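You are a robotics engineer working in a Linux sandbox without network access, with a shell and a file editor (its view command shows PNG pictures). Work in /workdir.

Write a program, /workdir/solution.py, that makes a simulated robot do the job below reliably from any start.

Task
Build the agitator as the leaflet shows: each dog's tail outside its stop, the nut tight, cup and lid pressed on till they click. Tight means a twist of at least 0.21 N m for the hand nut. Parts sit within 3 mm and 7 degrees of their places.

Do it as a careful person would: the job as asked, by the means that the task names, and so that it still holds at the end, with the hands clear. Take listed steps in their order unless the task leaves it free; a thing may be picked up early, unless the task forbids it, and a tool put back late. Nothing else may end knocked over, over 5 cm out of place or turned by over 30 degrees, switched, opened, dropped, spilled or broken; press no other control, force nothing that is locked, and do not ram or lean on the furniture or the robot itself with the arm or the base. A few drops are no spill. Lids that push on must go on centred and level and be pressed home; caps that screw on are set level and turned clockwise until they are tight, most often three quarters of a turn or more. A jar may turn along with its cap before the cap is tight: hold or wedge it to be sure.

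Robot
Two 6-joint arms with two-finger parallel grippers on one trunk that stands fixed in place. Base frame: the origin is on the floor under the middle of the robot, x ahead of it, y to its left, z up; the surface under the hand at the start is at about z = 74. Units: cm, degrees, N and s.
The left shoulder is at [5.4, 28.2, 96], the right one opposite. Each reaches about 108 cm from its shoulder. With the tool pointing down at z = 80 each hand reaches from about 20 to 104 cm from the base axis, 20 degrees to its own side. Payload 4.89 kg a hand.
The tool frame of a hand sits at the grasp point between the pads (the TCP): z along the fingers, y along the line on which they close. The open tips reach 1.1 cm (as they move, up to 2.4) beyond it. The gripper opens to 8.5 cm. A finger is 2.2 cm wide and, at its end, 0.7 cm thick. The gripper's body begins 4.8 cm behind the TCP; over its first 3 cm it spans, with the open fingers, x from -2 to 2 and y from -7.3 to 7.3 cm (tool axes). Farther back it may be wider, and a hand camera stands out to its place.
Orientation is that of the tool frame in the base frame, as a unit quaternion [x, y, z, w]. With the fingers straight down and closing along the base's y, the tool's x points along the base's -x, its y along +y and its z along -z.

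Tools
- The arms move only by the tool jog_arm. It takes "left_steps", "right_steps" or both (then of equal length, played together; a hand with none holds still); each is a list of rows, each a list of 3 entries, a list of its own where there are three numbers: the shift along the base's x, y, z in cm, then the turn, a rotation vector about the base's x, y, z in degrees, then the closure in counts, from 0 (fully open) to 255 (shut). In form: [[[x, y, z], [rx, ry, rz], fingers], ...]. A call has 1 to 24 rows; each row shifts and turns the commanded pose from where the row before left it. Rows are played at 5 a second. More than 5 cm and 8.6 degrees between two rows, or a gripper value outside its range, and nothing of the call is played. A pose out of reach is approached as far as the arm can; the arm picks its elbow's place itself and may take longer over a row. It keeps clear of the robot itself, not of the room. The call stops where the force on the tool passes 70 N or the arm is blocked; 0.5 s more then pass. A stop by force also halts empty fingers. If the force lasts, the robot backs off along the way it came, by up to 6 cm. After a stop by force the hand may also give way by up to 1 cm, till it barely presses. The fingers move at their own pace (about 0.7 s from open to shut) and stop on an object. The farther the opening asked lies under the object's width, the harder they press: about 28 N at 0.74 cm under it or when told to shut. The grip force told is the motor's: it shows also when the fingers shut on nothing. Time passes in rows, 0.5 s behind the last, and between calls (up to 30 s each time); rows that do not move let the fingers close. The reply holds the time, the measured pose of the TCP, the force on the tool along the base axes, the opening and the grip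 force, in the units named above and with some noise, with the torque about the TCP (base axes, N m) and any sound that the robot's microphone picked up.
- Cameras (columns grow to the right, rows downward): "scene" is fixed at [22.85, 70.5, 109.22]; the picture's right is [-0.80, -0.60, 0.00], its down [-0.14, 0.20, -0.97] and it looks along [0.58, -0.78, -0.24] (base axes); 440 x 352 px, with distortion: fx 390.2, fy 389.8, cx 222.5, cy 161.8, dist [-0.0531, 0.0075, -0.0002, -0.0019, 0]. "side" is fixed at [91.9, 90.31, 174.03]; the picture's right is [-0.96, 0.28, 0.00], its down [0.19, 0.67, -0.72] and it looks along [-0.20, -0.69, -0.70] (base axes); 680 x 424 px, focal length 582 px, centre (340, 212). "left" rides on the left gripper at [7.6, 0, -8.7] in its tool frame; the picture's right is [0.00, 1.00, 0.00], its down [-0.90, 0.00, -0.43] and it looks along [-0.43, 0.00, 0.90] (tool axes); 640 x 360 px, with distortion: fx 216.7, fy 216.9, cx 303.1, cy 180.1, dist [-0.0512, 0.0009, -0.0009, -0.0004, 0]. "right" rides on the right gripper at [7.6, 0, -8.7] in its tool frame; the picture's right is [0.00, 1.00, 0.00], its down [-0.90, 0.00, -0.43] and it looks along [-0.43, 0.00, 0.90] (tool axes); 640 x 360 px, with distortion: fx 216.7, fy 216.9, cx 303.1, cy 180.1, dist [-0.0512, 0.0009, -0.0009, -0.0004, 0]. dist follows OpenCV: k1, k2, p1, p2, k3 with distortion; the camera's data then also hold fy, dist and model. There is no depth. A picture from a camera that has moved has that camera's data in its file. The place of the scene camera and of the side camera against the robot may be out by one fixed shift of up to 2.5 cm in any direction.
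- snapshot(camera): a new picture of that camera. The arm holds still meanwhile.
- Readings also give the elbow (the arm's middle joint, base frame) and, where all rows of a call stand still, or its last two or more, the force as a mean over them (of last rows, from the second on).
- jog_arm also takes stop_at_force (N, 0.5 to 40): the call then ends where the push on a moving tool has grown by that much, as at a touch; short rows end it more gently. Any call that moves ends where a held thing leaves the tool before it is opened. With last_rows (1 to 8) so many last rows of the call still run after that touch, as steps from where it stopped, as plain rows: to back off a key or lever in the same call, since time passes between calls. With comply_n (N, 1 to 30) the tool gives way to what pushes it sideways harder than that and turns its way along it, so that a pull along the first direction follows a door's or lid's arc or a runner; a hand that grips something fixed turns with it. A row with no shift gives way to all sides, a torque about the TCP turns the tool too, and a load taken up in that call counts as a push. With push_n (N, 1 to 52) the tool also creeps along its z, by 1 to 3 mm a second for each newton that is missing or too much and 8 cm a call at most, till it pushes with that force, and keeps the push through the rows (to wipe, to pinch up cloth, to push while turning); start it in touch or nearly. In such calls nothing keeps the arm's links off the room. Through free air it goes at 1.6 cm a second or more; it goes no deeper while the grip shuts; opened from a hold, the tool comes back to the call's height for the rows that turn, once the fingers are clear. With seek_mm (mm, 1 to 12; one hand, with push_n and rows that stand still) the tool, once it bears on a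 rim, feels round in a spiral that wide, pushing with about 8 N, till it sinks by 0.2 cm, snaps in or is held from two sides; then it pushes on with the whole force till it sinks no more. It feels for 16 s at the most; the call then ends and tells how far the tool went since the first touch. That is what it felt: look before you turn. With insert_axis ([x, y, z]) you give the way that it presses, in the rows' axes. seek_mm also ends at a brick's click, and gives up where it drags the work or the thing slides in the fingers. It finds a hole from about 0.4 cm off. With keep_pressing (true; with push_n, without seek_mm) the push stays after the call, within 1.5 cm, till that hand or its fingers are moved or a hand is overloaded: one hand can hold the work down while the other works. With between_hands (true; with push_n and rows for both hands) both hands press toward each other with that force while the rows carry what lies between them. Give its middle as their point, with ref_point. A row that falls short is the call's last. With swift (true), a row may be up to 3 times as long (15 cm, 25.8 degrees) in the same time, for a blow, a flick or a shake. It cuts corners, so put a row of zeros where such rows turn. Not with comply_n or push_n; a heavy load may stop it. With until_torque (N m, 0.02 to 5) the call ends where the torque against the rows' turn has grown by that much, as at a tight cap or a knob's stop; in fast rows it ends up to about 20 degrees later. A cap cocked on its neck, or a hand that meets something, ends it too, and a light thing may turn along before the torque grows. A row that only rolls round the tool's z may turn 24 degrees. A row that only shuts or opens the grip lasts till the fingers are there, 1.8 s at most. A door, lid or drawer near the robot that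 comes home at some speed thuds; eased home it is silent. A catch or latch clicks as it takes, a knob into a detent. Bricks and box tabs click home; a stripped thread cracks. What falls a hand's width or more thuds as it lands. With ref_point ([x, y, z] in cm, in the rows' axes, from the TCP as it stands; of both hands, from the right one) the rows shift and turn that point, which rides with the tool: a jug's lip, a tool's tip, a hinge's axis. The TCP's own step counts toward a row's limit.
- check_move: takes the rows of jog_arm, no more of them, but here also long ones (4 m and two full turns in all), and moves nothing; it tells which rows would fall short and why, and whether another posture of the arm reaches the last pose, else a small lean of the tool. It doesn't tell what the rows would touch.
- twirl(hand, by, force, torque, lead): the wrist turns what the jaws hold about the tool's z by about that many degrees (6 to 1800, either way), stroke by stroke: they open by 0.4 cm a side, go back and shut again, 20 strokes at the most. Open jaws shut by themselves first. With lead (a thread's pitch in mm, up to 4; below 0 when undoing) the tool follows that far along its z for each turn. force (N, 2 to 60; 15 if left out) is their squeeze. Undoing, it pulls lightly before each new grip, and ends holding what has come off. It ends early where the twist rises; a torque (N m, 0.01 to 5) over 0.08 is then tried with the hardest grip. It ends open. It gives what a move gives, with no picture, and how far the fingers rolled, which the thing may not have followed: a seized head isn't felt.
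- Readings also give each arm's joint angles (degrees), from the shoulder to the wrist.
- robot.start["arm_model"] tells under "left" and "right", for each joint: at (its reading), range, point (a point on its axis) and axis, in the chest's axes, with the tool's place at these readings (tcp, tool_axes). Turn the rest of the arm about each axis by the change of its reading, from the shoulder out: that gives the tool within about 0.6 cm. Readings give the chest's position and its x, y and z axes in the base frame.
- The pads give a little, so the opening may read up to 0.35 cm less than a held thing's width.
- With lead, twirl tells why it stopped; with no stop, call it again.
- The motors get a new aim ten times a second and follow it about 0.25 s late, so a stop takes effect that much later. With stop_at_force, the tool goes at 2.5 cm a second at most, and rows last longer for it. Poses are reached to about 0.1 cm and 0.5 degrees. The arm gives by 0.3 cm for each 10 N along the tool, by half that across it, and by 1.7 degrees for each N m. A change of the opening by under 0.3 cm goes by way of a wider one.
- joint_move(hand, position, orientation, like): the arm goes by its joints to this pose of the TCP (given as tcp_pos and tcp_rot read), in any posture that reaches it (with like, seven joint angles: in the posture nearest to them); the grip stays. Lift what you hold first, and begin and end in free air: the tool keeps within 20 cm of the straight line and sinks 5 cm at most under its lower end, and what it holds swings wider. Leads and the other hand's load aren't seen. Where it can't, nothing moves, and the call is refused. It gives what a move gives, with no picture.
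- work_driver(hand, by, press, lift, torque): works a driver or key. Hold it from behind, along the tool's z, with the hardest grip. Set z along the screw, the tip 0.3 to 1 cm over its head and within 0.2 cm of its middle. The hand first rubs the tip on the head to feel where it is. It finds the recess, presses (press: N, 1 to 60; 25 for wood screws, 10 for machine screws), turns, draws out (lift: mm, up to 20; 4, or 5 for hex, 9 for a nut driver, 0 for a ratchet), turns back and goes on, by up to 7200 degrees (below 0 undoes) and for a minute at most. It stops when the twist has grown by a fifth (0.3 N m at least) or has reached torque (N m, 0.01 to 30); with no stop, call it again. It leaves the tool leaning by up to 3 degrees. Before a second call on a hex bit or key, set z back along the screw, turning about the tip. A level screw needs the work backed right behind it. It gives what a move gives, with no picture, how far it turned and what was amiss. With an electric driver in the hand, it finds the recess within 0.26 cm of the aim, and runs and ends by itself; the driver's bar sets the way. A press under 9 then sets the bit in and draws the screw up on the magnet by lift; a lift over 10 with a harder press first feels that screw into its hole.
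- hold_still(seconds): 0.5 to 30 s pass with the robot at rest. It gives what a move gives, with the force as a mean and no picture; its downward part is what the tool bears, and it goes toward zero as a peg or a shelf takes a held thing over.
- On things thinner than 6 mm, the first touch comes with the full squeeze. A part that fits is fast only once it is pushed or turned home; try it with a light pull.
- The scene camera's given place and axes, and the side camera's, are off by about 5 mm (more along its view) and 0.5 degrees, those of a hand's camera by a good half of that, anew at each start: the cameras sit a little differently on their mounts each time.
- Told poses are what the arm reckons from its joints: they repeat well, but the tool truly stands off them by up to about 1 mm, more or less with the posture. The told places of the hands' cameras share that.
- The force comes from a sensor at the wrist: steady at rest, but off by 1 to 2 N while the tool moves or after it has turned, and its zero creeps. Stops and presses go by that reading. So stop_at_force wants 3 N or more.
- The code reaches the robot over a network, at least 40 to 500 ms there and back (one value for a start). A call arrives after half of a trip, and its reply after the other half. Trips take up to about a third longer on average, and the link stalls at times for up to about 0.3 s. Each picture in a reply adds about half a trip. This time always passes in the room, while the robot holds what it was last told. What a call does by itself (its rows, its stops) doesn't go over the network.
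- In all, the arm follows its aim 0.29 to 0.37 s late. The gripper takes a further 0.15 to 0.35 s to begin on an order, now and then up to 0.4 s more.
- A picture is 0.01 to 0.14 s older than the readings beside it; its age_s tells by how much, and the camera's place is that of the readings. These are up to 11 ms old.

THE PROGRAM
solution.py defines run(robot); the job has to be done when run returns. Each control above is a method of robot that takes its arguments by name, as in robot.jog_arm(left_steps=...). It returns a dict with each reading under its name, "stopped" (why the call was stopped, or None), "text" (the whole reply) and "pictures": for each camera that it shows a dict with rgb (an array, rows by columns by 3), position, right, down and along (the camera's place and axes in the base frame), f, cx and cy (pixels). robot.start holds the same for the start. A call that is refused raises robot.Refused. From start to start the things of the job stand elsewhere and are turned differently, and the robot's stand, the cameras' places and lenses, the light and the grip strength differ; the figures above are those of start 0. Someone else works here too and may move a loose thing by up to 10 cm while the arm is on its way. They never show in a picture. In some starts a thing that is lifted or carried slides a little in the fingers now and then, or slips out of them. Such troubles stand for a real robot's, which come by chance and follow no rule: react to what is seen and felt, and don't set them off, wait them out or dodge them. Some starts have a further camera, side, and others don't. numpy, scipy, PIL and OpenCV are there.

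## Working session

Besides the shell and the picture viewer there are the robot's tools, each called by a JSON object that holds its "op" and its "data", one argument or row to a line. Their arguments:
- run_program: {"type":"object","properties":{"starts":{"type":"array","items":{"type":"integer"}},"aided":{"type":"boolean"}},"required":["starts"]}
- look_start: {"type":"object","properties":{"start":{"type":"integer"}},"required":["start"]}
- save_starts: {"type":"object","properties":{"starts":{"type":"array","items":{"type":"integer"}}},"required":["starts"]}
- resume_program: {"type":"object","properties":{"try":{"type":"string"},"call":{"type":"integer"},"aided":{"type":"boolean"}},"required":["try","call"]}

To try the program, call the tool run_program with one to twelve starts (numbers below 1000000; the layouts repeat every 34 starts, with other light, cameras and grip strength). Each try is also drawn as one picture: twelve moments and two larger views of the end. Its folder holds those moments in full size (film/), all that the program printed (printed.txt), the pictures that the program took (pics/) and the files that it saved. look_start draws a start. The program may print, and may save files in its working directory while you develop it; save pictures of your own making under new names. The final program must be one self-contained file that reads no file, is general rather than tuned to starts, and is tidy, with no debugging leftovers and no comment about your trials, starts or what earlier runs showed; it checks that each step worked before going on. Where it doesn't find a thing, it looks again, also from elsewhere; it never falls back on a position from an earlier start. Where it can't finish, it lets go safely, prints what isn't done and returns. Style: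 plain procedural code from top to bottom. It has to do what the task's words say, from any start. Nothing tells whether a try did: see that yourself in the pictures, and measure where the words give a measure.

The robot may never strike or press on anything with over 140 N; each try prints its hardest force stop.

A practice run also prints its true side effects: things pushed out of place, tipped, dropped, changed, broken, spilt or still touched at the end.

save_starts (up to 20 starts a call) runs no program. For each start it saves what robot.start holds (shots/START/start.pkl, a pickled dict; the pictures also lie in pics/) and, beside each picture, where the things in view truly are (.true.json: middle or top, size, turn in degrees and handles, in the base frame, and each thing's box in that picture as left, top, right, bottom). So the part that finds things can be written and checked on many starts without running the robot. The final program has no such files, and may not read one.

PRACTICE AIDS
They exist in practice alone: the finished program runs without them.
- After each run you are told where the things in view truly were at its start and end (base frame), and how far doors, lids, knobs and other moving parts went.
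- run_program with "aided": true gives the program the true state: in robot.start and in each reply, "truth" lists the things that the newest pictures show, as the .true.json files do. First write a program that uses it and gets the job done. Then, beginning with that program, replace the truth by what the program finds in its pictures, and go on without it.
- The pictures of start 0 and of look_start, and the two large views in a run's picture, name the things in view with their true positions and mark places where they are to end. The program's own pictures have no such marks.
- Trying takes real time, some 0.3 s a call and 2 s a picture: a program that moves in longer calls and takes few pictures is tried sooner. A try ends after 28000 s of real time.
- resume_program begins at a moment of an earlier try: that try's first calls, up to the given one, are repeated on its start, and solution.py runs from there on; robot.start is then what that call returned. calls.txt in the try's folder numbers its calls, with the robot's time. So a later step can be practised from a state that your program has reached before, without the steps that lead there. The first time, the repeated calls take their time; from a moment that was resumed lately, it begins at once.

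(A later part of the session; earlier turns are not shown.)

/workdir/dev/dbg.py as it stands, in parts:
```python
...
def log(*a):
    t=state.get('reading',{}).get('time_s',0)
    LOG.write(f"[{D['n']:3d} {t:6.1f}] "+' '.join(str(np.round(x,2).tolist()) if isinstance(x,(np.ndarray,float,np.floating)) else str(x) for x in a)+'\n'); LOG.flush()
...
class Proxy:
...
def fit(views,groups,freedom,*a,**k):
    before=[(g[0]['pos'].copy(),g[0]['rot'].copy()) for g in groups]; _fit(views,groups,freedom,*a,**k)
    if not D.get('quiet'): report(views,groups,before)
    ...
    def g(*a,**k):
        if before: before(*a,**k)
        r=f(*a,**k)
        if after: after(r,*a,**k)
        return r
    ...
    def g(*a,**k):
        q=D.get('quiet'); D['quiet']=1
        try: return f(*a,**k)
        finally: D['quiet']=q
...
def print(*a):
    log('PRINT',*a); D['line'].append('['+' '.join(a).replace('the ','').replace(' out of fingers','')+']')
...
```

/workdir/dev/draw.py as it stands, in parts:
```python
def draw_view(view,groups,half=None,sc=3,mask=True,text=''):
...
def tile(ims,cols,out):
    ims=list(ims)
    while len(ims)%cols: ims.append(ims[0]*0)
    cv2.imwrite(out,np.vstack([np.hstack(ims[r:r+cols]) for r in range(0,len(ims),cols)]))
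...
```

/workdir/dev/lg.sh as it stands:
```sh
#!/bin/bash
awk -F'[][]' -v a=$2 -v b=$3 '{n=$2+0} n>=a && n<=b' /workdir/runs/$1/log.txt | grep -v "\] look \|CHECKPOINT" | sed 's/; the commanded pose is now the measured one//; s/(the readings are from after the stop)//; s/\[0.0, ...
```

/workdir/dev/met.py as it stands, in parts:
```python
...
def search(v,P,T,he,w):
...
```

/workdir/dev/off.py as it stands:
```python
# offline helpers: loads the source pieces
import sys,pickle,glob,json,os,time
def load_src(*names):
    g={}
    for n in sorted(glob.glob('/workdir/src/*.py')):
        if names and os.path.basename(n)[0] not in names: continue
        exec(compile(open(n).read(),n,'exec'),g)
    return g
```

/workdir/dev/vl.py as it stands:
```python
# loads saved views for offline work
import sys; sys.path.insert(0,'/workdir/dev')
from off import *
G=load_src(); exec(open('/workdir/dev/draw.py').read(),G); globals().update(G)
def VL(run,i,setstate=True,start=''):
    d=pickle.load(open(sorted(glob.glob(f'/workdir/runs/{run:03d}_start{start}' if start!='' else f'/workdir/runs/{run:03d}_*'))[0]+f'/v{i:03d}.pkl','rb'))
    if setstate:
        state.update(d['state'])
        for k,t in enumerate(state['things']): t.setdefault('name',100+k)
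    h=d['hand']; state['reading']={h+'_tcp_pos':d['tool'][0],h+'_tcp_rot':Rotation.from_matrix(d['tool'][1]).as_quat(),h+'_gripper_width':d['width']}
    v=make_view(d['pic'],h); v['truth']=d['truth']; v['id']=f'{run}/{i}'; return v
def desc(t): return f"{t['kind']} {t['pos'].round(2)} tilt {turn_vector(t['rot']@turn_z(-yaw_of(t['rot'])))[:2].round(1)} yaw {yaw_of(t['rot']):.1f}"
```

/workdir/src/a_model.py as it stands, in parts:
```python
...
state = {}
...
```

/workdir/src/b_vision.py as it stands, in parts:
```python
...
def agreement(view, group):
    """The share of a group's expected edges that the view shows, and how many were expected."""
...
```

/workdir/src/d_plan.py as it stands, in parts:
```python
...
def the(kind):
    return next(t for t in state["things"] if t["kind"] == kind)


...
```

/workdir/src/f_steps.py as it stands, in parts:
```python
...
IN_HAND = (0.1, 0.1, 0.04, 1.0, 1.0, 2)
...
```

```bash
cd /workdir && dev/lg.sh 020_start10 188 227 190 | grep -v "fit ... base"
```

```text
[188  389.4]    r 2 0 0 255  -> [61.24,-38.87,78.5] F [0.0,0.2,-0.2] T [0.0,0.0,0.01] w 2.34 28.5  
[189  390.9]    r 3 [0.0,0.0,1.0] 0 255  -> [61.22,-38.9,79.47] F [0.3,0.1,-0.4] T [0.0,0.04,0.0] w 2.34 28.8  
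[190  390.9] fit 068 dog hand by [-0.01,0.11,0.01] [0.4,-0.1,-0.3] at [61.84,-38.8,75.74] [0.4,0.1] 155.7 agree [0.87,45.0]  err [-0.02,0.29,-0.16] 0.7 tilt 0
[191  397.4]    r 24 [22.38,34.17,24.42] [-0.4,-0.1,-92.3] 255  -> [83.64,-4.77,103.91] F [0.5,-1.1,-1.7] T [0.17,0.03,0.07] w 2.34 28.7  
[192  397.4] fit 069 cam built by [-0.0,0.03,0.01] [0.0,0.0,1.0] at [81.01,-5.12,93.93] [0.0,0.0] -3.1 agree [0.59,209.0]  err [0.01,0.18,0.03] -0.1 tilt 0
[192  397.4] fit 069 dog hand by [0.02,0.1,-0.02] [0.1,-0.4,-0.2] at [83.61,-5.32,100.16] [-0.1,-0.1] 63.6 agree [0.79,47.0]  err [0.31,0.04,-0.24] -0.4 tilt 1
[193  399.4]    r 1 [0.0,0.05,0.0] [0.1,0.1,0.4] 255  -> [83.58,-4.64,103.9] F [0.6,-1.2,-2.3] T [0.19,0.01,0.07] w 2.34 28.9  
[194  402.1]    r 9 [0.0,0.0,-4.13] 0 255 sf6 -> [83.6,-4.66,99.79] F [0.1,0.0,0.3] T [0.0,0.03,0.0] w 2.34 28.2  
[195  402.1] fit 070 cam built by [-0.01,0.0,-0.0] 0 at [81.02,-5.13,93.94] [0.0,0.0] -3.0 agree [0.47,183.0]  err [0.02,0.17,0.04] -0.0 tilt 0
[195  402.1] fit 070 dog hand by [-0.01,0.07,-0.0] [0.1,0.2,-0.1] at [83.53,-5.24,96.06] [-0.0,0.6] 64.1 agree [0.73,44.0]  err [0.22,0.03,-0.14] -0.9 tilt 1
[196  404.0]    r 1 [0.05,-0.03,-0.13] [0.0,-0.6,-0.1] 255  -> [83.61,-4.76,99.71] F [0.2,0.2,0.3] T [-0.02,0.05,-0.02] w 2.34 28.8  
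[197  405.1]    r 1 [0.03,0.05,-0.03] [-0.0,0.1,0.3] 255  -> [83.68,-4.65,99.69] F [-0.1,-0.3,-0.1] T [0.03,0.0,0.01] w 2.34 28.6  
[198  406.3]    r 1 [-0.02,-0.03,-0.02] [-0.0,0.0,-0.1] 255  -> [83.69,-4.63,99.57] F [-0.1,0.1,-0.2] T [-0.01,-0.02,0.0] w 2.34 28.6  
[199  407.4]    r 1 [-0.03,-0.05,0.06] [-0.0,0.0,-0.1] 255  -> [83.62,-4.76,99.69] F [-0.1,0.0,-0.2] T [0.01,0.0,-0.01] w 2.34 28.5  
[200  410.8]    r 11 [0.0,0.0,-1.03] 0 255 sf4 -> [83.58,-4.78,98.96] F [0.0,0.3,1.3] T [-0.05,0.0,0.01] w 2.34 28.9 STOP row 11 (right hand): the force on the tool changed by as much as was
[201  411.9]    r 1 [0.0,0.0,0.7] 0 255  -> [83.59,-4.77,99.63] F [0.0,0.3,0.1] T [-0.04,0.0,-0.02] w 2.34 28.4  
[202  413.0]    r 1 [0.06,0.08,0.03] [-0.1,0.1,-0.1] 255  -> [83.68,-4.65,99.64] F [-0.1,0.4,0.1] T [-0.05,-0.02,-0.01] w 2.34 28.6  
[203  414.1]    r 1 [-0.02,-0.03,0.01] [-0.0,0.0,-0.1] 255  -> [83.68,-4.65,99.66] F [-0.2,0.2,0.1] T [-0.02,-0.03,0.0] w 2.34 28.6  
[204  415.2]    r 1 [-0.02,-0.03,0.0] [-0.0,0.0,-0.1] 255  -> [83.68,-4.77,99.64] F [-0.1,0.1,0.0] T [-0.01,-0.03,0.0] w 2.34 28.9  
[205  416.4]    r 1 [-0.02,0.05,0.01] [-0.0,-0.4,0.2] 255  -> [83.6,-4.66,99.74] F [-0.3,0.2,0.4] T [-0.02,-0.02,0.0] w 2.34 29.5  
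[206  419.5]    r 11 [0.0,0.0,-1.08] 0 255 sf4 -> [83.58,-4.71,98.97] F [0.2,0.0,1.1] T [0.01,0.02,0.0] w 2.34 28.3 STOP row 11 (right hand): the force on the tool changed by as much as was 
[207  420.7]    r 1 [0.0,0.0,0.69] 0 255  -> [83.6,-4.68,99.63] F [0.1,0.0,-0.4] T [0.0,0.0,-0.01] w 2.34 28.8  
[208  421.8]    r 1 [0.05,-0.06,0.03] [-0.0,0.1,-0.2] 255  -> [83.61,-4.67,99.63] F [0.1,0.0,-0.3] T [-0.01,0.0,-0.02] w 2.34 29.1  
[209  422.9]    r 1 [0.03,-0.05,0.02] [-0.0,0.0,-0.1] 255  -> [83.72,-4.8,99.62] F [0.1,0.2,-0.1] T [-0.02,0.01,0.0] w 2.34 29.0  
[210  424.1]    r 1 [-0.05,0.04,0.03] [-0.0,0.1,0.3] 255  -> [83.63,-4.8,99.77] F [0.0,0.3,-0.2] T [-0.02,-0.01,-0.01] w 2.34 29.0  
[211  425.2]    r 1 [0.02,0.04,-0.08] [-0.0,0.0,-0.1] 255  -> [83.64,-4.69,99.64] F [-0.1,0.2,0.0] T [0.0,-0.02,0.01] w 2.34 28.9  
[212  428.2]    r 10 [0.0,0.0,-0.98] 0 255 sf4 -> [83.66,-4.71,98.94] F [0.2,0.0,0.9] T [-0.01,0.01,0.0] w 2.34 28.6 STOP row 10 (right hand): the force on the tool changed by as much as was
[213  429.4]    r 1 [0.0,0.0,0.72] 0 255  -> [83.67,-4.71,99.72] F [0.0,-0.1,-0.1] T [-0.01,0.0,-0.02] w 2.34 28.9  
[214  429.4] fit 071 cam built by [0.0,0.01,-0.0] [0.0,0.0,-0.7] at [81.02,-5.13,93.93] [0.0,0.0] -3.8 agree [0.45,183.0]  err [-0.08,0.17,0.03] -0.8 tilt 0
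[214  429.4] fit 071 dog hand by [-0.03,0.07,-0.01] [0.1,0.1,-0.2] at [83.62,-5.28,95.98] [0.1,-0.1] 64.1 agree [0.72,45.0]  err [0.21,-0.01,-0.22] -0.9 tilt 1
[215  431.4]    r 1 [0.05,0.04,-0.06] [-0.1,0.1,-0.8] 255  -> [83.68,-4.69,99.59] F [0.2,-0.3,0.1] T [0.04,0.03,0.0] w 2.34 28.8  
[216  432.5]    r 1 [0.03,0.01,0.05] [0.4,-0.2,0.1] 255  -> [83.74,-4.71,99.68] F [0.1,-0.2,0.1] T [0.03,0.01,-0.01] w 2.34 28.6  
[217  433.6]    r 1 [-0.01,0.03,-0.02] [-0.0,0.1,0.2] 255  -> [83.72,-4.58,99.66] F [0.3,-0.4,0.1] T [0.06,0.03,0.0] w 2.34 28.8  
[218  434.7]    r 1 [0.0,-0.06,-0.0] [-0.0,0.1,0.2] 255  -> [83.72,-4.7,99.67] F [0.0,-0.2,-0.4] T [0.01,-0.04,-0.01] w 2.34 28.6  
[219  438.2]    r 11 [0.0,0.0,-1.01] 0 255 sf4 -> [83.83,-4.71,98.87] F [0.4,-0.4,1.3] T [0.0,0.0,0.02] w 2.34 29.0 STOP row 11 (right hand): the force on the tool changed by as much as was 
[221  440.5]    r 1 [0.0,0.0,-0.27] 0 255 sf4 -> [83.79,-4.75,98.88] F [0.1,-0.1,0.7] T [-0.01,-0.03,-0.01] w 2.34 28.7 STOP row 1 (right hand): the force on the tool changed by as much as w
[222  441.8]    r 1 [0.0,0.0,-0.28] 0 255 sf4 -> [83.8,-4.72,98.87] F [0.9,-0.6,1.2] T [-0.01,0.03,0.01] w 2.34 28.8 STOP row 1 (right hand): the force on the tool changed by as much as was 
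[223  443.4]    r 1 [0.0,0.0,-0.27] 0 255 sf4 -> [83.83,-4.75,98.83] F [0.7,-0.1,0.9] T [-0.02,0.0,-0.02] w 2.34 28.8 STOP row 1 (right hand): the force on the tool changed by as much as was
[224  445.0]    r 13 [0.0,0.0,-1.23] 0 255 sf4 -> [83.84,-4.73,98.83] F [0.3,-0.3,0.9] T [-0.02,-0.06,0.03] w 2.34 28.5 STOP row 4 (right hand): the force on the tool changed by as much as w
[224  445.0] NOTE x4 +0.72
[224  445.0] REL dog r20p/25 -90 tries 4 hand frame [0.13,0.07] part frame [0.13,-0.11]
[225  446.7]    r 2 0 0 168  -> [83.72,-4.62,98.83] F [-0.1,-0.2,0.1] T [0.03,-0.03,0.03] w 2.87 0.0  
[226  448.1]    r 2 [0.0,0.0,5.0] 0 168  -> [83.77,-4.73,103.82] F [0.1,-0.1,0.2] T [0.02,0.01,0.01] w 2.87 0.2  
[227  448.1] fit 073 dog built by [-0.01,0.04,-0.02] [0.0,0.0,-0.7] at [83.62,-5.27,94.3] [0.0,0.0] 70.5 agree [0.85,53.0]  err [-0.03,0.11,-0.0] 1.5 tilt 0
[227  448.1] SEATED True dog merit 0.61  err [-0.01,0.06,0.02] -5.8 tilt 0
[227  448.1] NOTE m0.61
[227  448.1] NOTE | 227:dog
[227  448.1] PLAN {'cost': np.float64(27.91559976587481),'hand': 'right','way': (90,0,0.59,2.38),'lean': -10,'pick': np.float64(-18.408009782676174),'put': np.float64(243.2467071544156),'tar
[227  448.1] NOTE r-10p/28
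```

```bash
cd /workdir && dev/lg.sh 020_start32 227 248 200 ; echo; dev/lg.sh 020_start2 448 475 200
```

```text
[227  396.3] fit 073 base table by [0.02,-0.02,0.05] 0 at [52.08,62.76,74.87] [0.0,0.0] 44.1 agree [0.65,301.0]  err [-0.02,-0.04,-0.03] 0.1 tilt 0
[227  396.3] fit 073 disc built by [0.04,-0.05,-0.04] 0 at [52.13,62.7,95.28] [0.0,0.0] 0.0 agree [0.58,106.0]  err [-0.07,-0.1,-0.02] 39.0 tilt 0
[227  396.3] SEATED True disc merit 0.48  err [-0.12,-0.04,0.02] 39.0 tilt 0
[227  396.3] NOTE m0.48
[227  396.3] NOTE | 227:nut
[227  396.3] PLAN {'cost': 0.06735945461589055,'hand': 'left','way': (None,0,0,2.76),'lean': 0,'pick': np.float64(76.2149817723158),'put': np.float64(39.266569574792925),'target': 0}
[227  396.3] NOTE l0/0
[228  400.3]    l 13 [-23.77,19.7,-20.38] [0.7,-0.0,37.0] 124  -> [28.28,82.49,83.5] F [0.6,0.4,1.7] T [-0.05,0.08,-0.05] w 4.35 0.0  
[229  400.3] fit 074 nut table by [-0.05,0.03,0.0] [0.0,0.0,-0.0] at [28.22,82.52,74.82] [0.0,0.0] 0.0 agree [0.61,59.0]  err [-0.08,-0.08,-0.08] 32.0 tilt 0
[230  401.6]    l 1 [-0.06,0.03,-3.93] [0.2,-0.3,0.0] 124  -> [28.25,82.49,79.52] F [1.3,0.2,1.6] T [-0.04,0.18,-0.05] w 4.35 0.0  
[231  401.6] fit 075 nut table by [-0.0,0.01,-0.01] [0.0,0.0,-0.0] at [28.22,82.53,74.81] [0.0,0.0] -0.0 agree [0.37,59.0]  err [-0.08,-0.07,-0.09] 32.0 tilt 0
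[232  404.3]    l 8 [0.0,0.0,-2.16] 0 124 sf6 -> [28.26,82.5,77.39] F [0.2,-0.7,-0.1] T [0.11,0.02,0.02] w 4.35 0.0  
[233  406.0]    l 2 0 0 255  -> [28.26,82.5,77.39] F [0.1,-0.6,-0.5] T [0.1,0.01,0.0] w 2.82 34.7  
[234  407.4]    l 3 [0.0,0.0,1.0] 0 255  -> [28.26,82.5,78.33] F [-0.5,-0.2,-1.2] T [0.03,-0.06,-0.02] w 2.82 35.1  
[235  407.4] fit 076 nut hand by [-0.04,-0.02,0.0] [0.2,-0.1,0.0] at [28.23,82.49,75.75] [0.2,-0.1] 0.0 agree [0.46,34.0]  err [-0.07,-0.11,-0.05] 32.0 tilt 1
[236  412.8]    l 21 [23.86,-19.76,24.42] [-0.2,0.1,-36.8] 255  -> [52.16,62.7,102.72] F [-0.4,-0.6,-1.8] T [0.1,-0.06,0.06] w 2.82 34.5  
[237  412.8] fit 077 base table by [-0.04,0.02,0.05] 0 at [52.04,62.78,74.87] [0.0,0.0] 44.1 agree [0.62,374.0]  err [-0.06,-0.02,-0.03] 0.1 tilt 0
[237  412.8] fit 077 nut hand by [0.21,0.17,-0.33] [-5.5,8.3,5.4] at [52.36,62.89,99.81] [-5.8,8.6] -31.3 agree [0.45,34.0]  err [0.16,0.09,-0.39] 37.7 tilt 0
[238  414.6]    l 2 [-0.74,-0.4,-0.1] [5.8,-8.6,0.0] 255  -> [51.41,62.28,102.7] F [-0.5,-1.2,-1.6] T [0.19,-0.12,0.04] w 2.82 34.8  
[239  415.9]    l 2 [0.0,0.0,-0.71] 0 255 sf6 -> [51.44,62.28,101.95] F [-0.4,0.7,0.5] T [-0.1,-0.03,-0.01] w 2.82 35.1  
[240  415.9] fit 078 base table by [0.02,-0.07,-0.0] 0 at [52.06,62.71,74.82] [0.0,0.0] 44.1 agree [0.65,362.0]  err [-0.04,-0.09,-0.08] 0.1 tilt 0
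[240  415.9] fit 078 nut hand by [0.24,0.12,-0.3] [-6.4,7.8,5.3] at [52.05,62.66,99.11] [-0.5,0.0] -31.4 agree [0.43,36.0]  err [0.35,0.16,-0.09] 37.6 tilt 10
[241  419.1]    l 9 [0.0,0.0,-0.9] 0 255 sf4 -> [51.42,62.28,101.08] F [0.1,-0.2,-0.3] T [0.04,0.01,0.0] w 2.82 34.9  
[242  419.1] fit 079 base table by [-0.03,0.03,0.01] 0 at [52.04,62.73,74.83] [0.0,0.0] 44.1 agree [0.62,344.0]  err [-0.06,-0.07,-0.07] 0.1 tilt 0
[243  421.2]    l 7 [0.0,0.0,-0.62] 0 255 sf4 -> [51.41,62.3,101.04] F [0.3,0.4,0.4] T [-0.01,0.05,0.01] w 2.82 34.8 STOP row 5 (left hand): the force on the tool changed by as much as was asked; the 
[243  421.2] NOTE x1 +0.08
[243  421.2] REL nut l0/0 None tries 1 hand frame [-0.03,-0.03] part frame [0.15,-0.13]
[244  422.8]    l 2 0 0 154  -> [51.41,62.3,101.04] F [0.4,-0.3,0.1] T [0.03,0.06,0.01] w 3.36 0.2  {'heard': 'thud'}
[245  424.0]    l 2 [0.0,0.0,5.0] 0 154  -> [51.39,62.26,105.98] F [0.5,-0.1,-0.9] T [0.0,0.04,-0.02] w 3.36 0.1  
[246  424.0] fit 080 base table by [0.01,0.04,0.03] 0 at [52.05,62.77,74.85] [0.0,0.0] 44.1 agree [0.67,381.0]  err [-0.05,-0.03,-0.05] 0.1 tilt 0
[246  424.0] fit 080 nut built by [-0.13,-0.11,-0.05] 0 at [51.92,62.67,98.1] [0.0,0.0] 0.0 agree [0.22,59.0]  err [7.12,6.47,22.8] 42.0 tilt 172
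[246  424.0] SEATED False nut merit 0.17  err [7.25,6.57,22.85] 42.0 tilt 172
[246  424.0] NOTE m0.17!
[247  426.6]    l 4 [5.01,4.07,-4.23] [-12.0,16.4,-0.2] 154  -> [56.4,66.37,101.79] F [0.2,0.1,-0.7] T [0.0,0.06,0.02] w 3.36 0.0  
[248  426.6] fit 081 base table by [0.04,-0.03,-0.17] 0 at [52.08,62.74,74.65] [0.0,0.0] 44.1 agree [0.69,333.0]  err [-0.02,-0.06,-0.25] 0.1 tilt 0
[248  426.6] fit 081 nut built by [-0.06,-0.0,0.0] 0 at [52.02,62.74,97.95] [0.0,0.0] 0.0 agree [0.31,37.0]  err [7.22,6.54,22.65] 42.0 tilt 172
[248  426.6] SEATED False nut merit 0.2  err [7.28,6.54,22.65] 42.0 tilt 172
[248  426.6] NOTE m0.20!
[248  426.6] PRINT nut: the nut does not show in its seat

[448  877.5]    r 1 [0.0,0.0,3.0] 0 255  -> [78.44,-6.19,104.49] F [0.0,-0.4,-0.5] T [0.06,0.01,-0.02] w 0.0 28.2  
[448  877.5] NOTE grip 34.8 strokes 27 0.40,0.40,0.40
[448  877.5] NOTE | 448:cup
[448  877.5] PLAN {'cost': 1.0468722778690918,'hand': 'right','way': (None,0,4.53,0.44),'lean': 0,'pick': np.float64(-20.202180448872113),'put': np.float64(-18.673797541748513),'target': 0}
[448  877.5] NOTE r0/1
[449  881.5]    r 16 [-13.62,-45.57,-14.91] [0.0,0.1,-46.6] 181  -> [64.77,-51.81,89.67] F [-2.3,0.6,1.2] T [-0.12,-0.29,0.0] w 2.48 0.1  
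[450  881.5] fit 112 cup table by [-0.01,0.01,0.0] [0.0,0.0,0.1] at [66.37,-47.5,74.93] [0.0,0.0] 0.1 agree [0.75,229.0]  err [-0.03,-0.0,0.03] 15.1 tilt 0
[451  882.9]    r 1 [0.04,0.06,-3.89] [-0.2,-0.2,0.1] 181  -> [64.8,-51.71,85.8] F [-1.5,-0.3,0.9] T [0.0,-0.17,-0.01] w 2.48 0.0  
[452  882.9] fit 113 cup table by [0.01,-0.0,0.02] [0.0,0.0,0.2] at [66.38,-47.51,74.96] [0.0,0.0] 0.3 agree [0.71,211.0]  err [-0.02,-0.01,0.06] 15.3 tilt 0
[453  885.6]    r 8 [0.0,0.0,-2.2] 0 181 sf6 -> [64.8,-51.72,83.59] F [0.0,0.3,0.0] T [-0.06,0.0,0.01] w 2.48 0.1  
[454  887.4]    r 2 0 0 255  -> [64.8,-51.73,83.59] F [-0.4,-0.1,0.1] T [-0.01,-0.05,0.01] w 0.45 31.9  
[455  888.8]    r 3 [0.0,0.0,1.0] 0 255  -> [64.83,-51.75,84.61] F [0.6,-0.1,-0.2] T [-0.14,0.0,-0.07] w 0.49 2.9  
[456  888.8] fit 114 cup hand by [-0.18,0.02,-0.37] [-0.9,-1.3,1.9] at [66.25,-47.49,75.61] [-0.9,-1.4] 2.2 agree [0.37,169.0]  err [-0.15,0.01,0.71] 15.2 tilt 0
[457  894.8]    r 24 [12.51,41.15,24.64] [0.9,1.4,1.6] 255  -> [77.37,-10.58,109.24] F [-0.4,-0.1,-1.0] T [-0.01,-0.05,0.01] w 0.45 31.7  
[458  894.8] fit 115 base table by [0.03,-0.04,0.08] 0 at [78.45,-6.2,75.01] [0.0,0.0] -1.0 agree [0.69,179.0]  err [0.05,-0.0,0.11] 0.0 tilt 0
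[458  894.8] fit 115 cup hand by [-0.11,0.06,0.01] [0.1,0.1,0.9] at [78.58,-6.12,100.65] [0.9,1.1] 2.9 agree [0.33,160.0]  err [-0.02,0.08,1.25] 13.9 tilt 1
[459  896.4]    r 1 [-0.29,0.05,0.04] [-0.9,-1.1,0.0] 255  -> [77.1,-10.57,109.23] F [0.3,0.0,-1.3] T [-0.03,0.05,-0.01] w 0.45 32.6  
[460  899.1]    r 10 [0.0,0.0,-4.94] 0 255 sf6 -> [77.06,-10.54,104.33] F [0.1,0.2,-0.1] T [-0.03,0.02,0.02] w 0.45 31.9  
[461  899.1] fit 116 base table by [-0.04,-0.0,0.04] 0 at [78.41,-6.21,74.97] [0.0,0.0] -1.0 agree [0.8,84.0]  err [0.01,-0.01,0.07] 0.0 tilt 0
[461  899.1] fit 116 cup hand by [-0.1,0.01,-0.02] [0.1,0.3,0.6] at [78.43,-6.26,95.67] [-0.1,0.2] 2.6 agree [0.29,158.0]  err [0.03,-0.06,1.07] 13.6 tilt 0
[462  900.7]    r 1 [-0.05,0.04,-0.17] [0.1,-0.2,0.0] 255  -> [76.98,-10.48,104.26] F [0.6,-0.2,0.9] T [-0.01,0.0,0.0] w 0.45 31.9  
[463  902.3]    r 10 [0.0,0.0,-0.94] 0 255 sf4 -> [77.01,-10.54,104.14] F [0.3,-0.2,0.3] T [0.02,-0.02,-0.01] w 0.45 32.2 STOP row 5 (right hand): the force on the tool changed by as much as was asked
[464  903.3]    r 1 [0.0,0.0,0.03] 0 255  -> [77.02,-10.53,104.15] F [0.7,0.5,-2.2] T [-0.05,0.07,0.0] w 0.45 31.6  
[465  904.9]    r 9 [0.0,0.0,-0.82] 0 255 sf4 -> [77.03,-10.56,104.14] F [0.2,-0.3,0.1] T [0.03,-0.01,0.01] w 0.45 31.8 STOP row 5 (right hand): the force on the tool changed by as much as was asked; 
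[466  905.9]    r 1 [0.0,0.0,0.03] 0 255  -> [77.03,-10.56,104.14] F [-0.1,-0.1,0.0] T [0.01,-0.02,-0.01] w 0.45 31.8  
[467  907.6]    r 9 [0.0,0.0,-0.82] 0 255 sf4 -> [76.98,-10.53,104.14] F [0.5,-0.7,0.5] T [0.04,-0.03,-0.01] w 0.45 31.9 STOP row 5 (right hand): the force on the tool changed by as much as was asked;
[468  908.5]    r 1 [0.0,0.0,0.03] 0 255  -> [76.99,-10.53,104.14] F [0.4,-0.5,0.2] T [0.04,-0.03,-0.02] w 0.45 31.1  
[469  908.5] fit 117 base table by [0.01,-0.0,0.06] 0 at [78.42,-6.21,74.99] [0.0,0.0] -1.0 agree [0.83,78.0]  err [0.02,-0.01,0.09] 0.0 tilt 0
[469  908.5] fit 117 cup hand by [-0.08,0.07,-0.0] [0.2,0.2,0.6] at [78.38,-6.19,95.5] [0.1,0.1] 2.6 agree [0.31,158.0]  err [-0.02,0.01,1.1] 13.6 tilt 0
[470  910.2]    r 1 [0.06,0.05,0.05] [-0.1,-0.1,0.0] 255  -> [77.04,-10.46,104.17] F [0.2,-0.2,-2.1] T [-0.04,0.06,0.01] w 0.45 32.0  
[471  911.8]    r 9 [0.0,0.0,-0.82] 0 255 sf4 -> [77.04,-10.51,104.12] F [0.1,0.0,0.1] T [0.01,0.0,-0.01] w 0.45 31.5 STOP row 5 (right hand): the force on the tool changed by as much as was asked; th
[472  912.8]    r 1 [0.0,0.0,0.07] 0 255  -> [77.11,-10.43,104.16] F [-0.4,0.2,-1.7] T [-0.11,-0.02,0.0] w 0.45 31.3  
[473  913.8]    r 1 [-0.18,-0.12,0.03] [-0.0,-0.2,0.0] 255  -> [76.95,-10.55,104.17] F [1.2,1.7,-2.8] T [-0.03,-0.02,-0.02] w 0.45 31.8  
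[474  915.4]    r 9 [0.0,0.0,-0.87] 0 255 sf4 -> [76.93,-10.56,104.14] F [0.8,0.4,0.3] T [0.04,0.0,-0.03] w 0.45 31.7 STOP row 4 (right hand): the force on the tool changed by as much as was asked; th
[475  916.4]    r 1 [0.0,0.0,0.03] 0 255  -> [76.93,-10.56,104.14] F [0.4,0.4,0.3] T [0.01,-0.07,-0.03] w 0.45 32.0  
```

```bash
cd /workdir && cat > dev/t17.py <<'E'
from vl import *
ims=[]
for s,i in [(32,75),(32,76),(32,77),(32,78),(14,68),(14,69),(14,70),(2,114)]:
    v=VL(20,i,start=s); g=[]
    if state['held']:
        hand,part=state['held'][:2]; p,a=v['tool']; part['pos'],part['rot']=p+a@state['gripped'][0],a@state['gripped'][1]; g=[[part]]
    else: g=[[the('nut')]]
    im=draw_view(v,g,half=45 if s!=2 else 135,sc=4 if s!=2 else 1,mask=False,text=f'{s}/{i} {agreement(v,g[0])[0]:.2f}')
    im=cv2.resize(im,(360,360)); im2=draw_view(v,[],sc=1,mask=False)
    ims.append(im)
tile(ims,4,'/workdir/x.png')
E
cd dev && python t17.py
```

```text
(no output)
```

View /workdir/x.png

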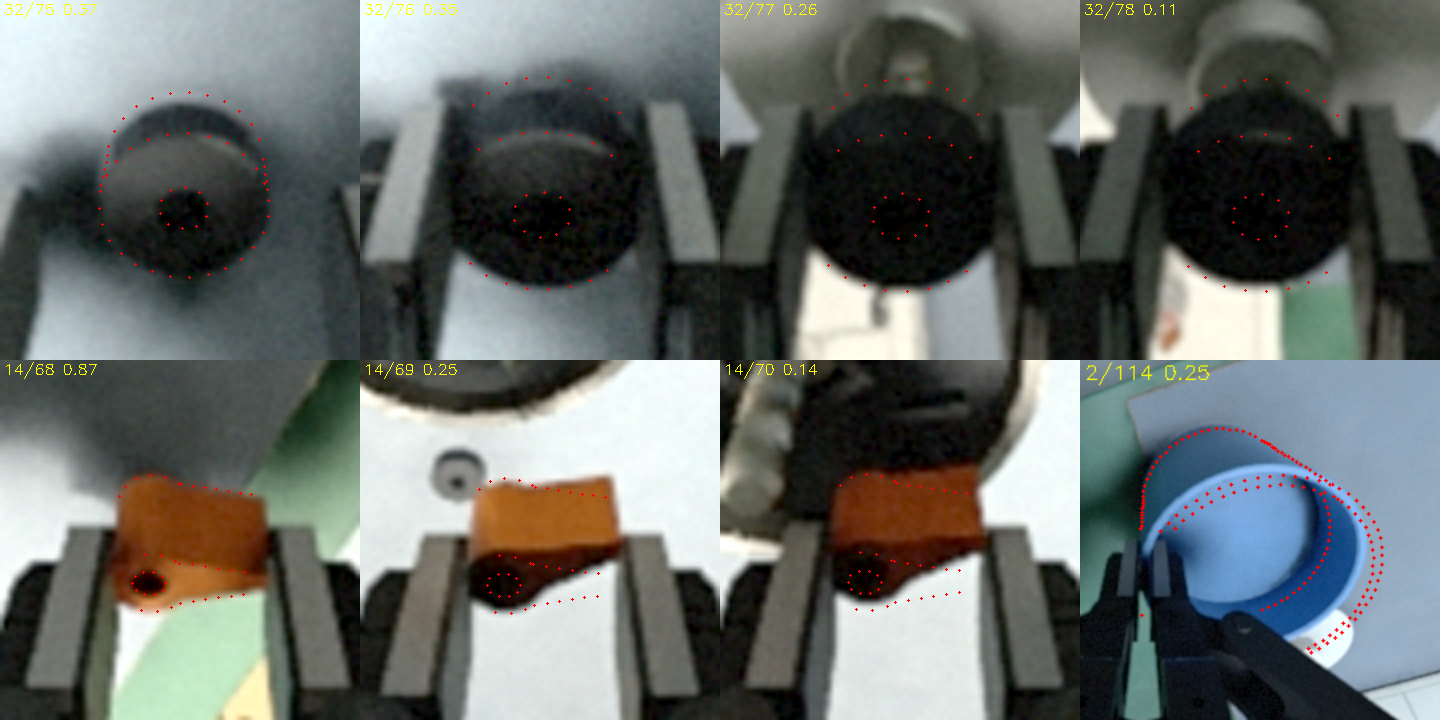

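```bash
cd /workdir && cat > dev/ins.py <<'E'
# per insertion: estimated contact heights of failed tries, final offset
import re,glob,sys,numpy as np
ENTRY = dict(ring=19.1, auger=19.1, cam=20.25, dog=20.65, disc=23.8, nut=23.8, cup=20.15, lid=28.0)
for f in sorted(glob.glob(f'/workdir/runs/{sys.argv[1]}*/log.txt')):
    tz=None; off=None; bz=None; cs=[]; zerr=None
    for l in open(f):
        if '] board ' in l and bz is None: print(f.split('/')[-2],'board',l.split()[-0:][0:0],l.split('] board ')[1][:6])
        m=re.search(r'jog_arm (\w) (\d+) (\[.*?\]) .*?-> (\[.*?\]) F (\[.*?\])',l)
        if m:
            tz=eval(m[4])[2]; d=eval(m[3])
            if "'stop_at_force': 4" in l and 'STOP' in l and off is not None and bz: cs.append(round(tz+off-bz,2))
        m=re.search(r'fit \d+ (\w+) (\w+) by .*? at (\[.*?\]).*?agree (\[.*?\])( +err (\[.*?\]))?',l)
        if m:
            if m[2]=='hand': off=eval(m[3])[2]-tz; zerr=eval(m[6]) if m[6] else None; ag=eval(m[4])[0]
            if m[1]=='base': bz=eval(m[3])[2]; berr=eval(m[6]) if m[6] else None
        if 'PLAN' in l: cs=[]; off=None
        if '] REL ' in l:
            k=l.split('] REL ')[1].split()[0]
            if len(cs)>1 or len(sys.argv)>2 and k==sys.argv[2]: print('  ',l.split('] REL ')[1].strip().split('part frame')[0],'contacts',[round(c-ENTRY[k],2) for c in cs],'ag',ag,'rel err',None if zerr is None or berr is None else np.round(np.subtract(zerr,berr),2).tolist())
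E
python dev/ins.py 020 dog
```

```text
   dog r20p/24 90 tries 1 hand frame [0.1, 0.03]  contacts [-1.41] ag 0.82 rel err [0.07, -0.02, -0.18]
   dog r-20p/32 90 tries 1 hand frame [0.04, 0.01]  contacts [-1.34] ag 0.79 rel err [-0.1, -0.04, -0.11]
   dog l20p/24 -90 tries 2 hand frame [0.03, 0.01]  contacts [-0.29, -1.29] ag 0.66 rel err [0.06, -0.12, 0.05]
   dog r5p/19 90 tries 1 hand frame [-0.0, -0.03]  contacts [-1.29] ag 0.7 rel err [0.1, 0.0, -0.05]
   dog r20p/24 90 tries 1 hand frame [0.07, -0.04]  contacts [-0.38, -1.32] ag 0.67 rel err [0.08, 0.01, -0.01]
   dog r20p/25 -90 tries 4 hand frame [0.13, 0.07]  contacts [-0.29, -0.28, -0.31, -0.38, -0.42, -0.43, -0.47, -0.47] ag 0.72 rel err [0.25, -0.13, -0.23]
   dog r-10p/28 90 tries 1 hand frame [0.02, 0.09]  contacts [] ag 0.57 rel err [-0.05, -0.06, -0.13]
   cam r5/3 0 tries 2 hand frame [0.02, 0.03]  contacts [-0.18, -1.23] ag 0.46 rel err [0.04, 0.04, 0.06]
   dog l5p/17 90 tries 1 hand frame [0.08, -0.02]  contacts [-1.27] ag 0.89 rel err [0.04, -0.06, 0.01]
   dog r-10p/26 90 tries 1 hand frame [-0.02, 0.02]  contacts [-1.36] ag 0.61 rel err [-0.03, 0.05, -0.07]
   dog r10p/42 90 tries 1 hand frame [0.07, -0.0]  contacts [-1.32] ag 0.66 rel err [0.01, 0.06, -0.1]
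   dog r10/45 12 tries 1 hand frame [0.02, 0.06]  contacts [-0.68] ag 0.45 rel err [-0.21, -0.9, -0.47]
   auger l20/6 None tries 1 hand frame [-0.06, 0.09]  contacts [-8.12, -8.67] ag 0.79 rel err [-0.17, 0.15, 0.1]
   dog r30p/42 90 tries 6 hand frame [0.24, 0.03]  contacts [-0.33, -0.33, -0.25, -0.2, -0.2, -1.38] ag 0.69 rel err [0.19, -0.05, -0.09]
   dog l15p/20 -90 tries 2 hand frame [0.04, -0.0]  contacts [-0.28, -1.34] ag 0.75 rel err [-0.01, 0.07, 0.0]
   dog r-30p/34 -90 tries 1 hand frame [0.02, 0.03]  contacts [-1.15] ag 0.73 rel err [-0.09, -0.04, 0.12]
   dog l5p/24 -90 tries 1 hand frame [0.04, 0.04]  contacts [-1.33] ag 0.66 rel err [-0.03, 0.18, -0.04]
   ring l40/24 None tries 6 hand frame [0.11, 0.01]  contacts [-0.32, -0.29, -0.33, -0.32, -0.25] ag 0.76 rel err [0.08, -0.1, 0.1]
   dog r5p/19 90 tries 1 hand frame [-0.01, 0.02]  contacts [-1.32] ag 0.9 rel err [-0.04, -0.06, -0.01]
   dog r5p/19 90 tries 1 hand frame [0.03, -0.01]  contacts [-1.36] ag 0.75 rel err [-0.08, 0.03, -0.1]
   dog r10p/23 -90 tries 1 hand frame [-0.02, 0.08]  contacts [-0.54] ag 0.41 rel err [0.13, 0.23, -0.25]
   dog r20p/26 -90 tries 1 hand frame [0.04, -0.03]  contacts [-1.28] ag 0.72 rel err [-0.07, 0.02, 0.07]
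   ring l40/24 None tries 1 hand frame [0.03, 0.06]  contacts [-0.45, -0.77, -1.17, -1.19, -1.2] ag 0.7 rel err [0.09, -0.03, 0.07]
   dog r30p/29 90 tries 2 hand frame [0.04, -0.05]  contacts [-0.31, -1.29] ag 0.83 rel err [0.06, 0.04, -0.04]
   dog r30p/31 90 tries 6 hand frame [0.11, -0.07]  contacts [-0.28, -0.21, -0.2, -0.25, -0.31, -1.25] ag 0.75 rel err [0.14, -0.01, 0.03]
   dog l35/40 168 tries 1 hand frame [0.01, -0.08]  contacts [-1.26] ag 0.7 rel err [0.14, -0.1, 0.03]
   dog l20p/28 -90 tries 1 hand frame [0.03, 0.01]  contacts [-1.29] ag 0.48 rel err [0.18, 0.03, -0.02]
   cam r0/3 0 tries 2 hand frame [0.04, -0.02]  contacts [-0.13, -0.94] ag 0.4 rel err [0.01, -0.04, 0.11]
   dog r5p/19 -90 tries 1 hand frame [-0.02, -0.07]  contacts [-1.35] ag 0.52 rel err [0.12, -0.06, -0.02]
   dog r5p/20 90 tries 1 hand frame [0.03, -0.04]  contacts [-1.35] ag 0.74 rel err [0.1, 0.07, -0.09]
   dog r10p/20 -90 tries 2 hand frame [0.01, -0.01]  contacts [-0.27, -1.29] ag 0.41 rel err [0.12, -0.02, 0.05]
   dog r15p/25 90 tries 1 hand frame [0.01, -0.03]  contacts [-1.25] ag 0.69 rel err [0.09, -0.08, -0.02]
   nut l15/5 None tries 2 hand frame [0.11, -0.07]  contacts [-0.07, -0.37] ag 0.46 rel err [0.05, -0.1, 0.12]
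   dog r5p/20 90 tries 1 hand frame [0.06, -0.04]  contacts [-1.37] ag 0.92 rel err [0.11, 0.01, -0.08]
   dog r-20p/25 90 tries 1 hand frame [0.01, 0.04]  contacts [-1.35] ag 0.78 rel err [0.01, 0.0, -0.01]
   dog r20p/25 -90 tries 14 hand frame [0.1, 0.06]  contacts [-0.27, -0.23, -0.27, -0.32, -0.16, -0.29, -0.21, -0.18, -0.31, -0.2, -0.19, -0.28, -0.18, -1.37] ag 0.6 rel err [0.1, -0.1, -0.06]
   dog r10/33 12 tries 6 hand frame [0.07, -0.06]  contacts [-0.29, -0.29, -0.27, -0.2, -0.2, -1.32] ag 0.45 rel err [0.13, -0.17, -0.13]
   nut l10/3 None tries 1 hand frame [0.07, -0.02]  contacts [-0.36, -0.39] ag 0.42 rel err [0.13, -0.02, 0.37]
   ring l40/24 None tries 4 hand frame [0.07, 0.07]  contacts [-0.31, -0.35, -0.31] ag 0.71 rel err [0.08, -0.02, 0.14]
   dog l5p/19 90 tries 1 hand frame [0.06, 0.0]  contacts [-1.25] ag 0.64 rel err [0.03, -0.05, 0.02]
   dog l5p/20 90 tries 1 hand frame [-0.05, -0.0]  contacts [-1.38] ag 0.68 rel err [-0.07, -0.05, 0.0]
   dog l5p/20 90 tries 1 hand frame [0.05, 0.0]  contacts [-1.48] ag 0.69 rel err [0.0, 0.0, -0.14]
   dog l5p/21 -90 tries 2 hand frame [0.08, 0.0]  contacts [-0.29, -1.22] ag 0.53 rel err [0.02, 0.02, 0.06]
   dog r5p/19 90 tries 1 hand frame [0.06, -0.04]  contacts [-1.45] ag 0.53 rel err [0.09, 0.04, -0.12]
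   dog r5p/19 -90 tries 4 hand frame [0.03, -0.03]  contacts [-0.26, -0.26, -0.23, -1.33] ag 0.54 rel err [0.15, 0.06, -0.02]
   dog r10p/19 -90 tries 4 hand frame [0.08, 0.08]  contacts [-0.34, -0.34, -0.31, -0.36, -1.36] ag 0.29 rel err [0.19, -0.12, -0.09]
   dog r15p/32 90 tries 1 hand frame [0.01, -0.01]  contacts [-1.32] ag 0.75 rel err [0.06, -0.03, -0.02]
   nut l30/13 None tries 3 hand frame [0.17, -0.04]  contacts [0.02, -0.01, -0.15] ag 0.39 rel err [0.22, -0.11, 0.02]
   dog r15p/24 90 tries 2 hand frame [0.1, 0.02]  contacts [-0.36, -1.35] ag 0.9 rel err [0.1, 0.01, -0.07]
   dog r-20p/26 -90 tries 1 hand frame [-0.02, 0.06]  contacts [-1.36] ag 0.95 rel err [0.01, -0.04, -0.15]
   dog r25/34 192 tries 1 hand frame [-0.01, -0.03]  contacts [-1.31] ag 0.77 rel err [0.14, -0.04, -0.03]
   dog r20p/33 -90 tries 1 hand frame [0.04, 0.02]  contacts [-0.37, -1.32] ag 0.69 rel err [0.07, -0.06, -0.05]
   nut l25/11 None tries 9 hand frame [0.04, 0.08]  contacts [0.24, 0.24, 0.26, 0.25, 0.25, 0.26, -0.12, -0.01, -0.32] ag 0.54 rel err [0.12, 0.03, 0.21]
   dog r20p/27 -90 tries 2 hand frame [-0.02, -0.0]  contacts [-0.28, -1.26] ag 0.9 rel err [0.02, 0.15, -0.03]
   dog r15p/23 90 tries 1 hand frame [0.05, 0.04]  contacts [-1.37] ag 0.93 rel err [0.05, 0.01, -0.04]
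   dog r20p/26 90 tries 2 hand frame [0.01, 0.04]  contacts [-0.31, -0.36, -1.3] ag 0.93 rel err [-0.02, 0.16, -0.06]
```

```bash
cd /workdir && cat > dev/held.py <<'E'
# index of all views with a held part
from vl import *
import re
def index(runs):
    out=[]
    for run in runs:
        for f in sorted(glob.glob(f'/workdir/runs/{run:03d}_start*/log.txt')):
            s=int(f.split('start')[1].split('/')[0]); lean=0
            for l in open(f):
                if 'PLAN' in l: lean=int(re.search(r"'lean': (-?\d+)",l)[1]); k=0
                m=re.search(r'fit (\d+) (\w+) hand by',l)
                if m: out.append((run,s,int(m[1]),m[2],lean,k)); k+=1
    return out
def nominal(v):
    hand,part=state['held'][:2]; p,a=v['tool']; part['pos'],part['rot']=p+a@state['gripped'][0],a@state['gripped'][1]; return part
if __name__=='__main__':
    I=index([20]); ims=[]
    for kind in sys.argv[1:]:
        L=[x for x in I if x[3]==kind and x[5]==0]
        for run,s,i,k,lean,_ in L[:8]:
            v=VL(run,i,start=s); part=nominal(v); fit([v],[[part]],IN_HAND)
            h=dict(nut=45,dog=45,cam=110,disc=110,ring=90).get(kind,150)
            im=draw_view(v,[[part]],half=h,sc=4,mask=False,text=f'{s}/{i} l{lean} {agreement(v,[part])[0]:.2f}')
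            ims.append(cv2.resize(im,(400,400),interpolation=cv2.INTER_AREA))
    tile(ims,4,'/workdir/x.png')
E
cd dev && python held.py nut
```

```text
(no output)
```

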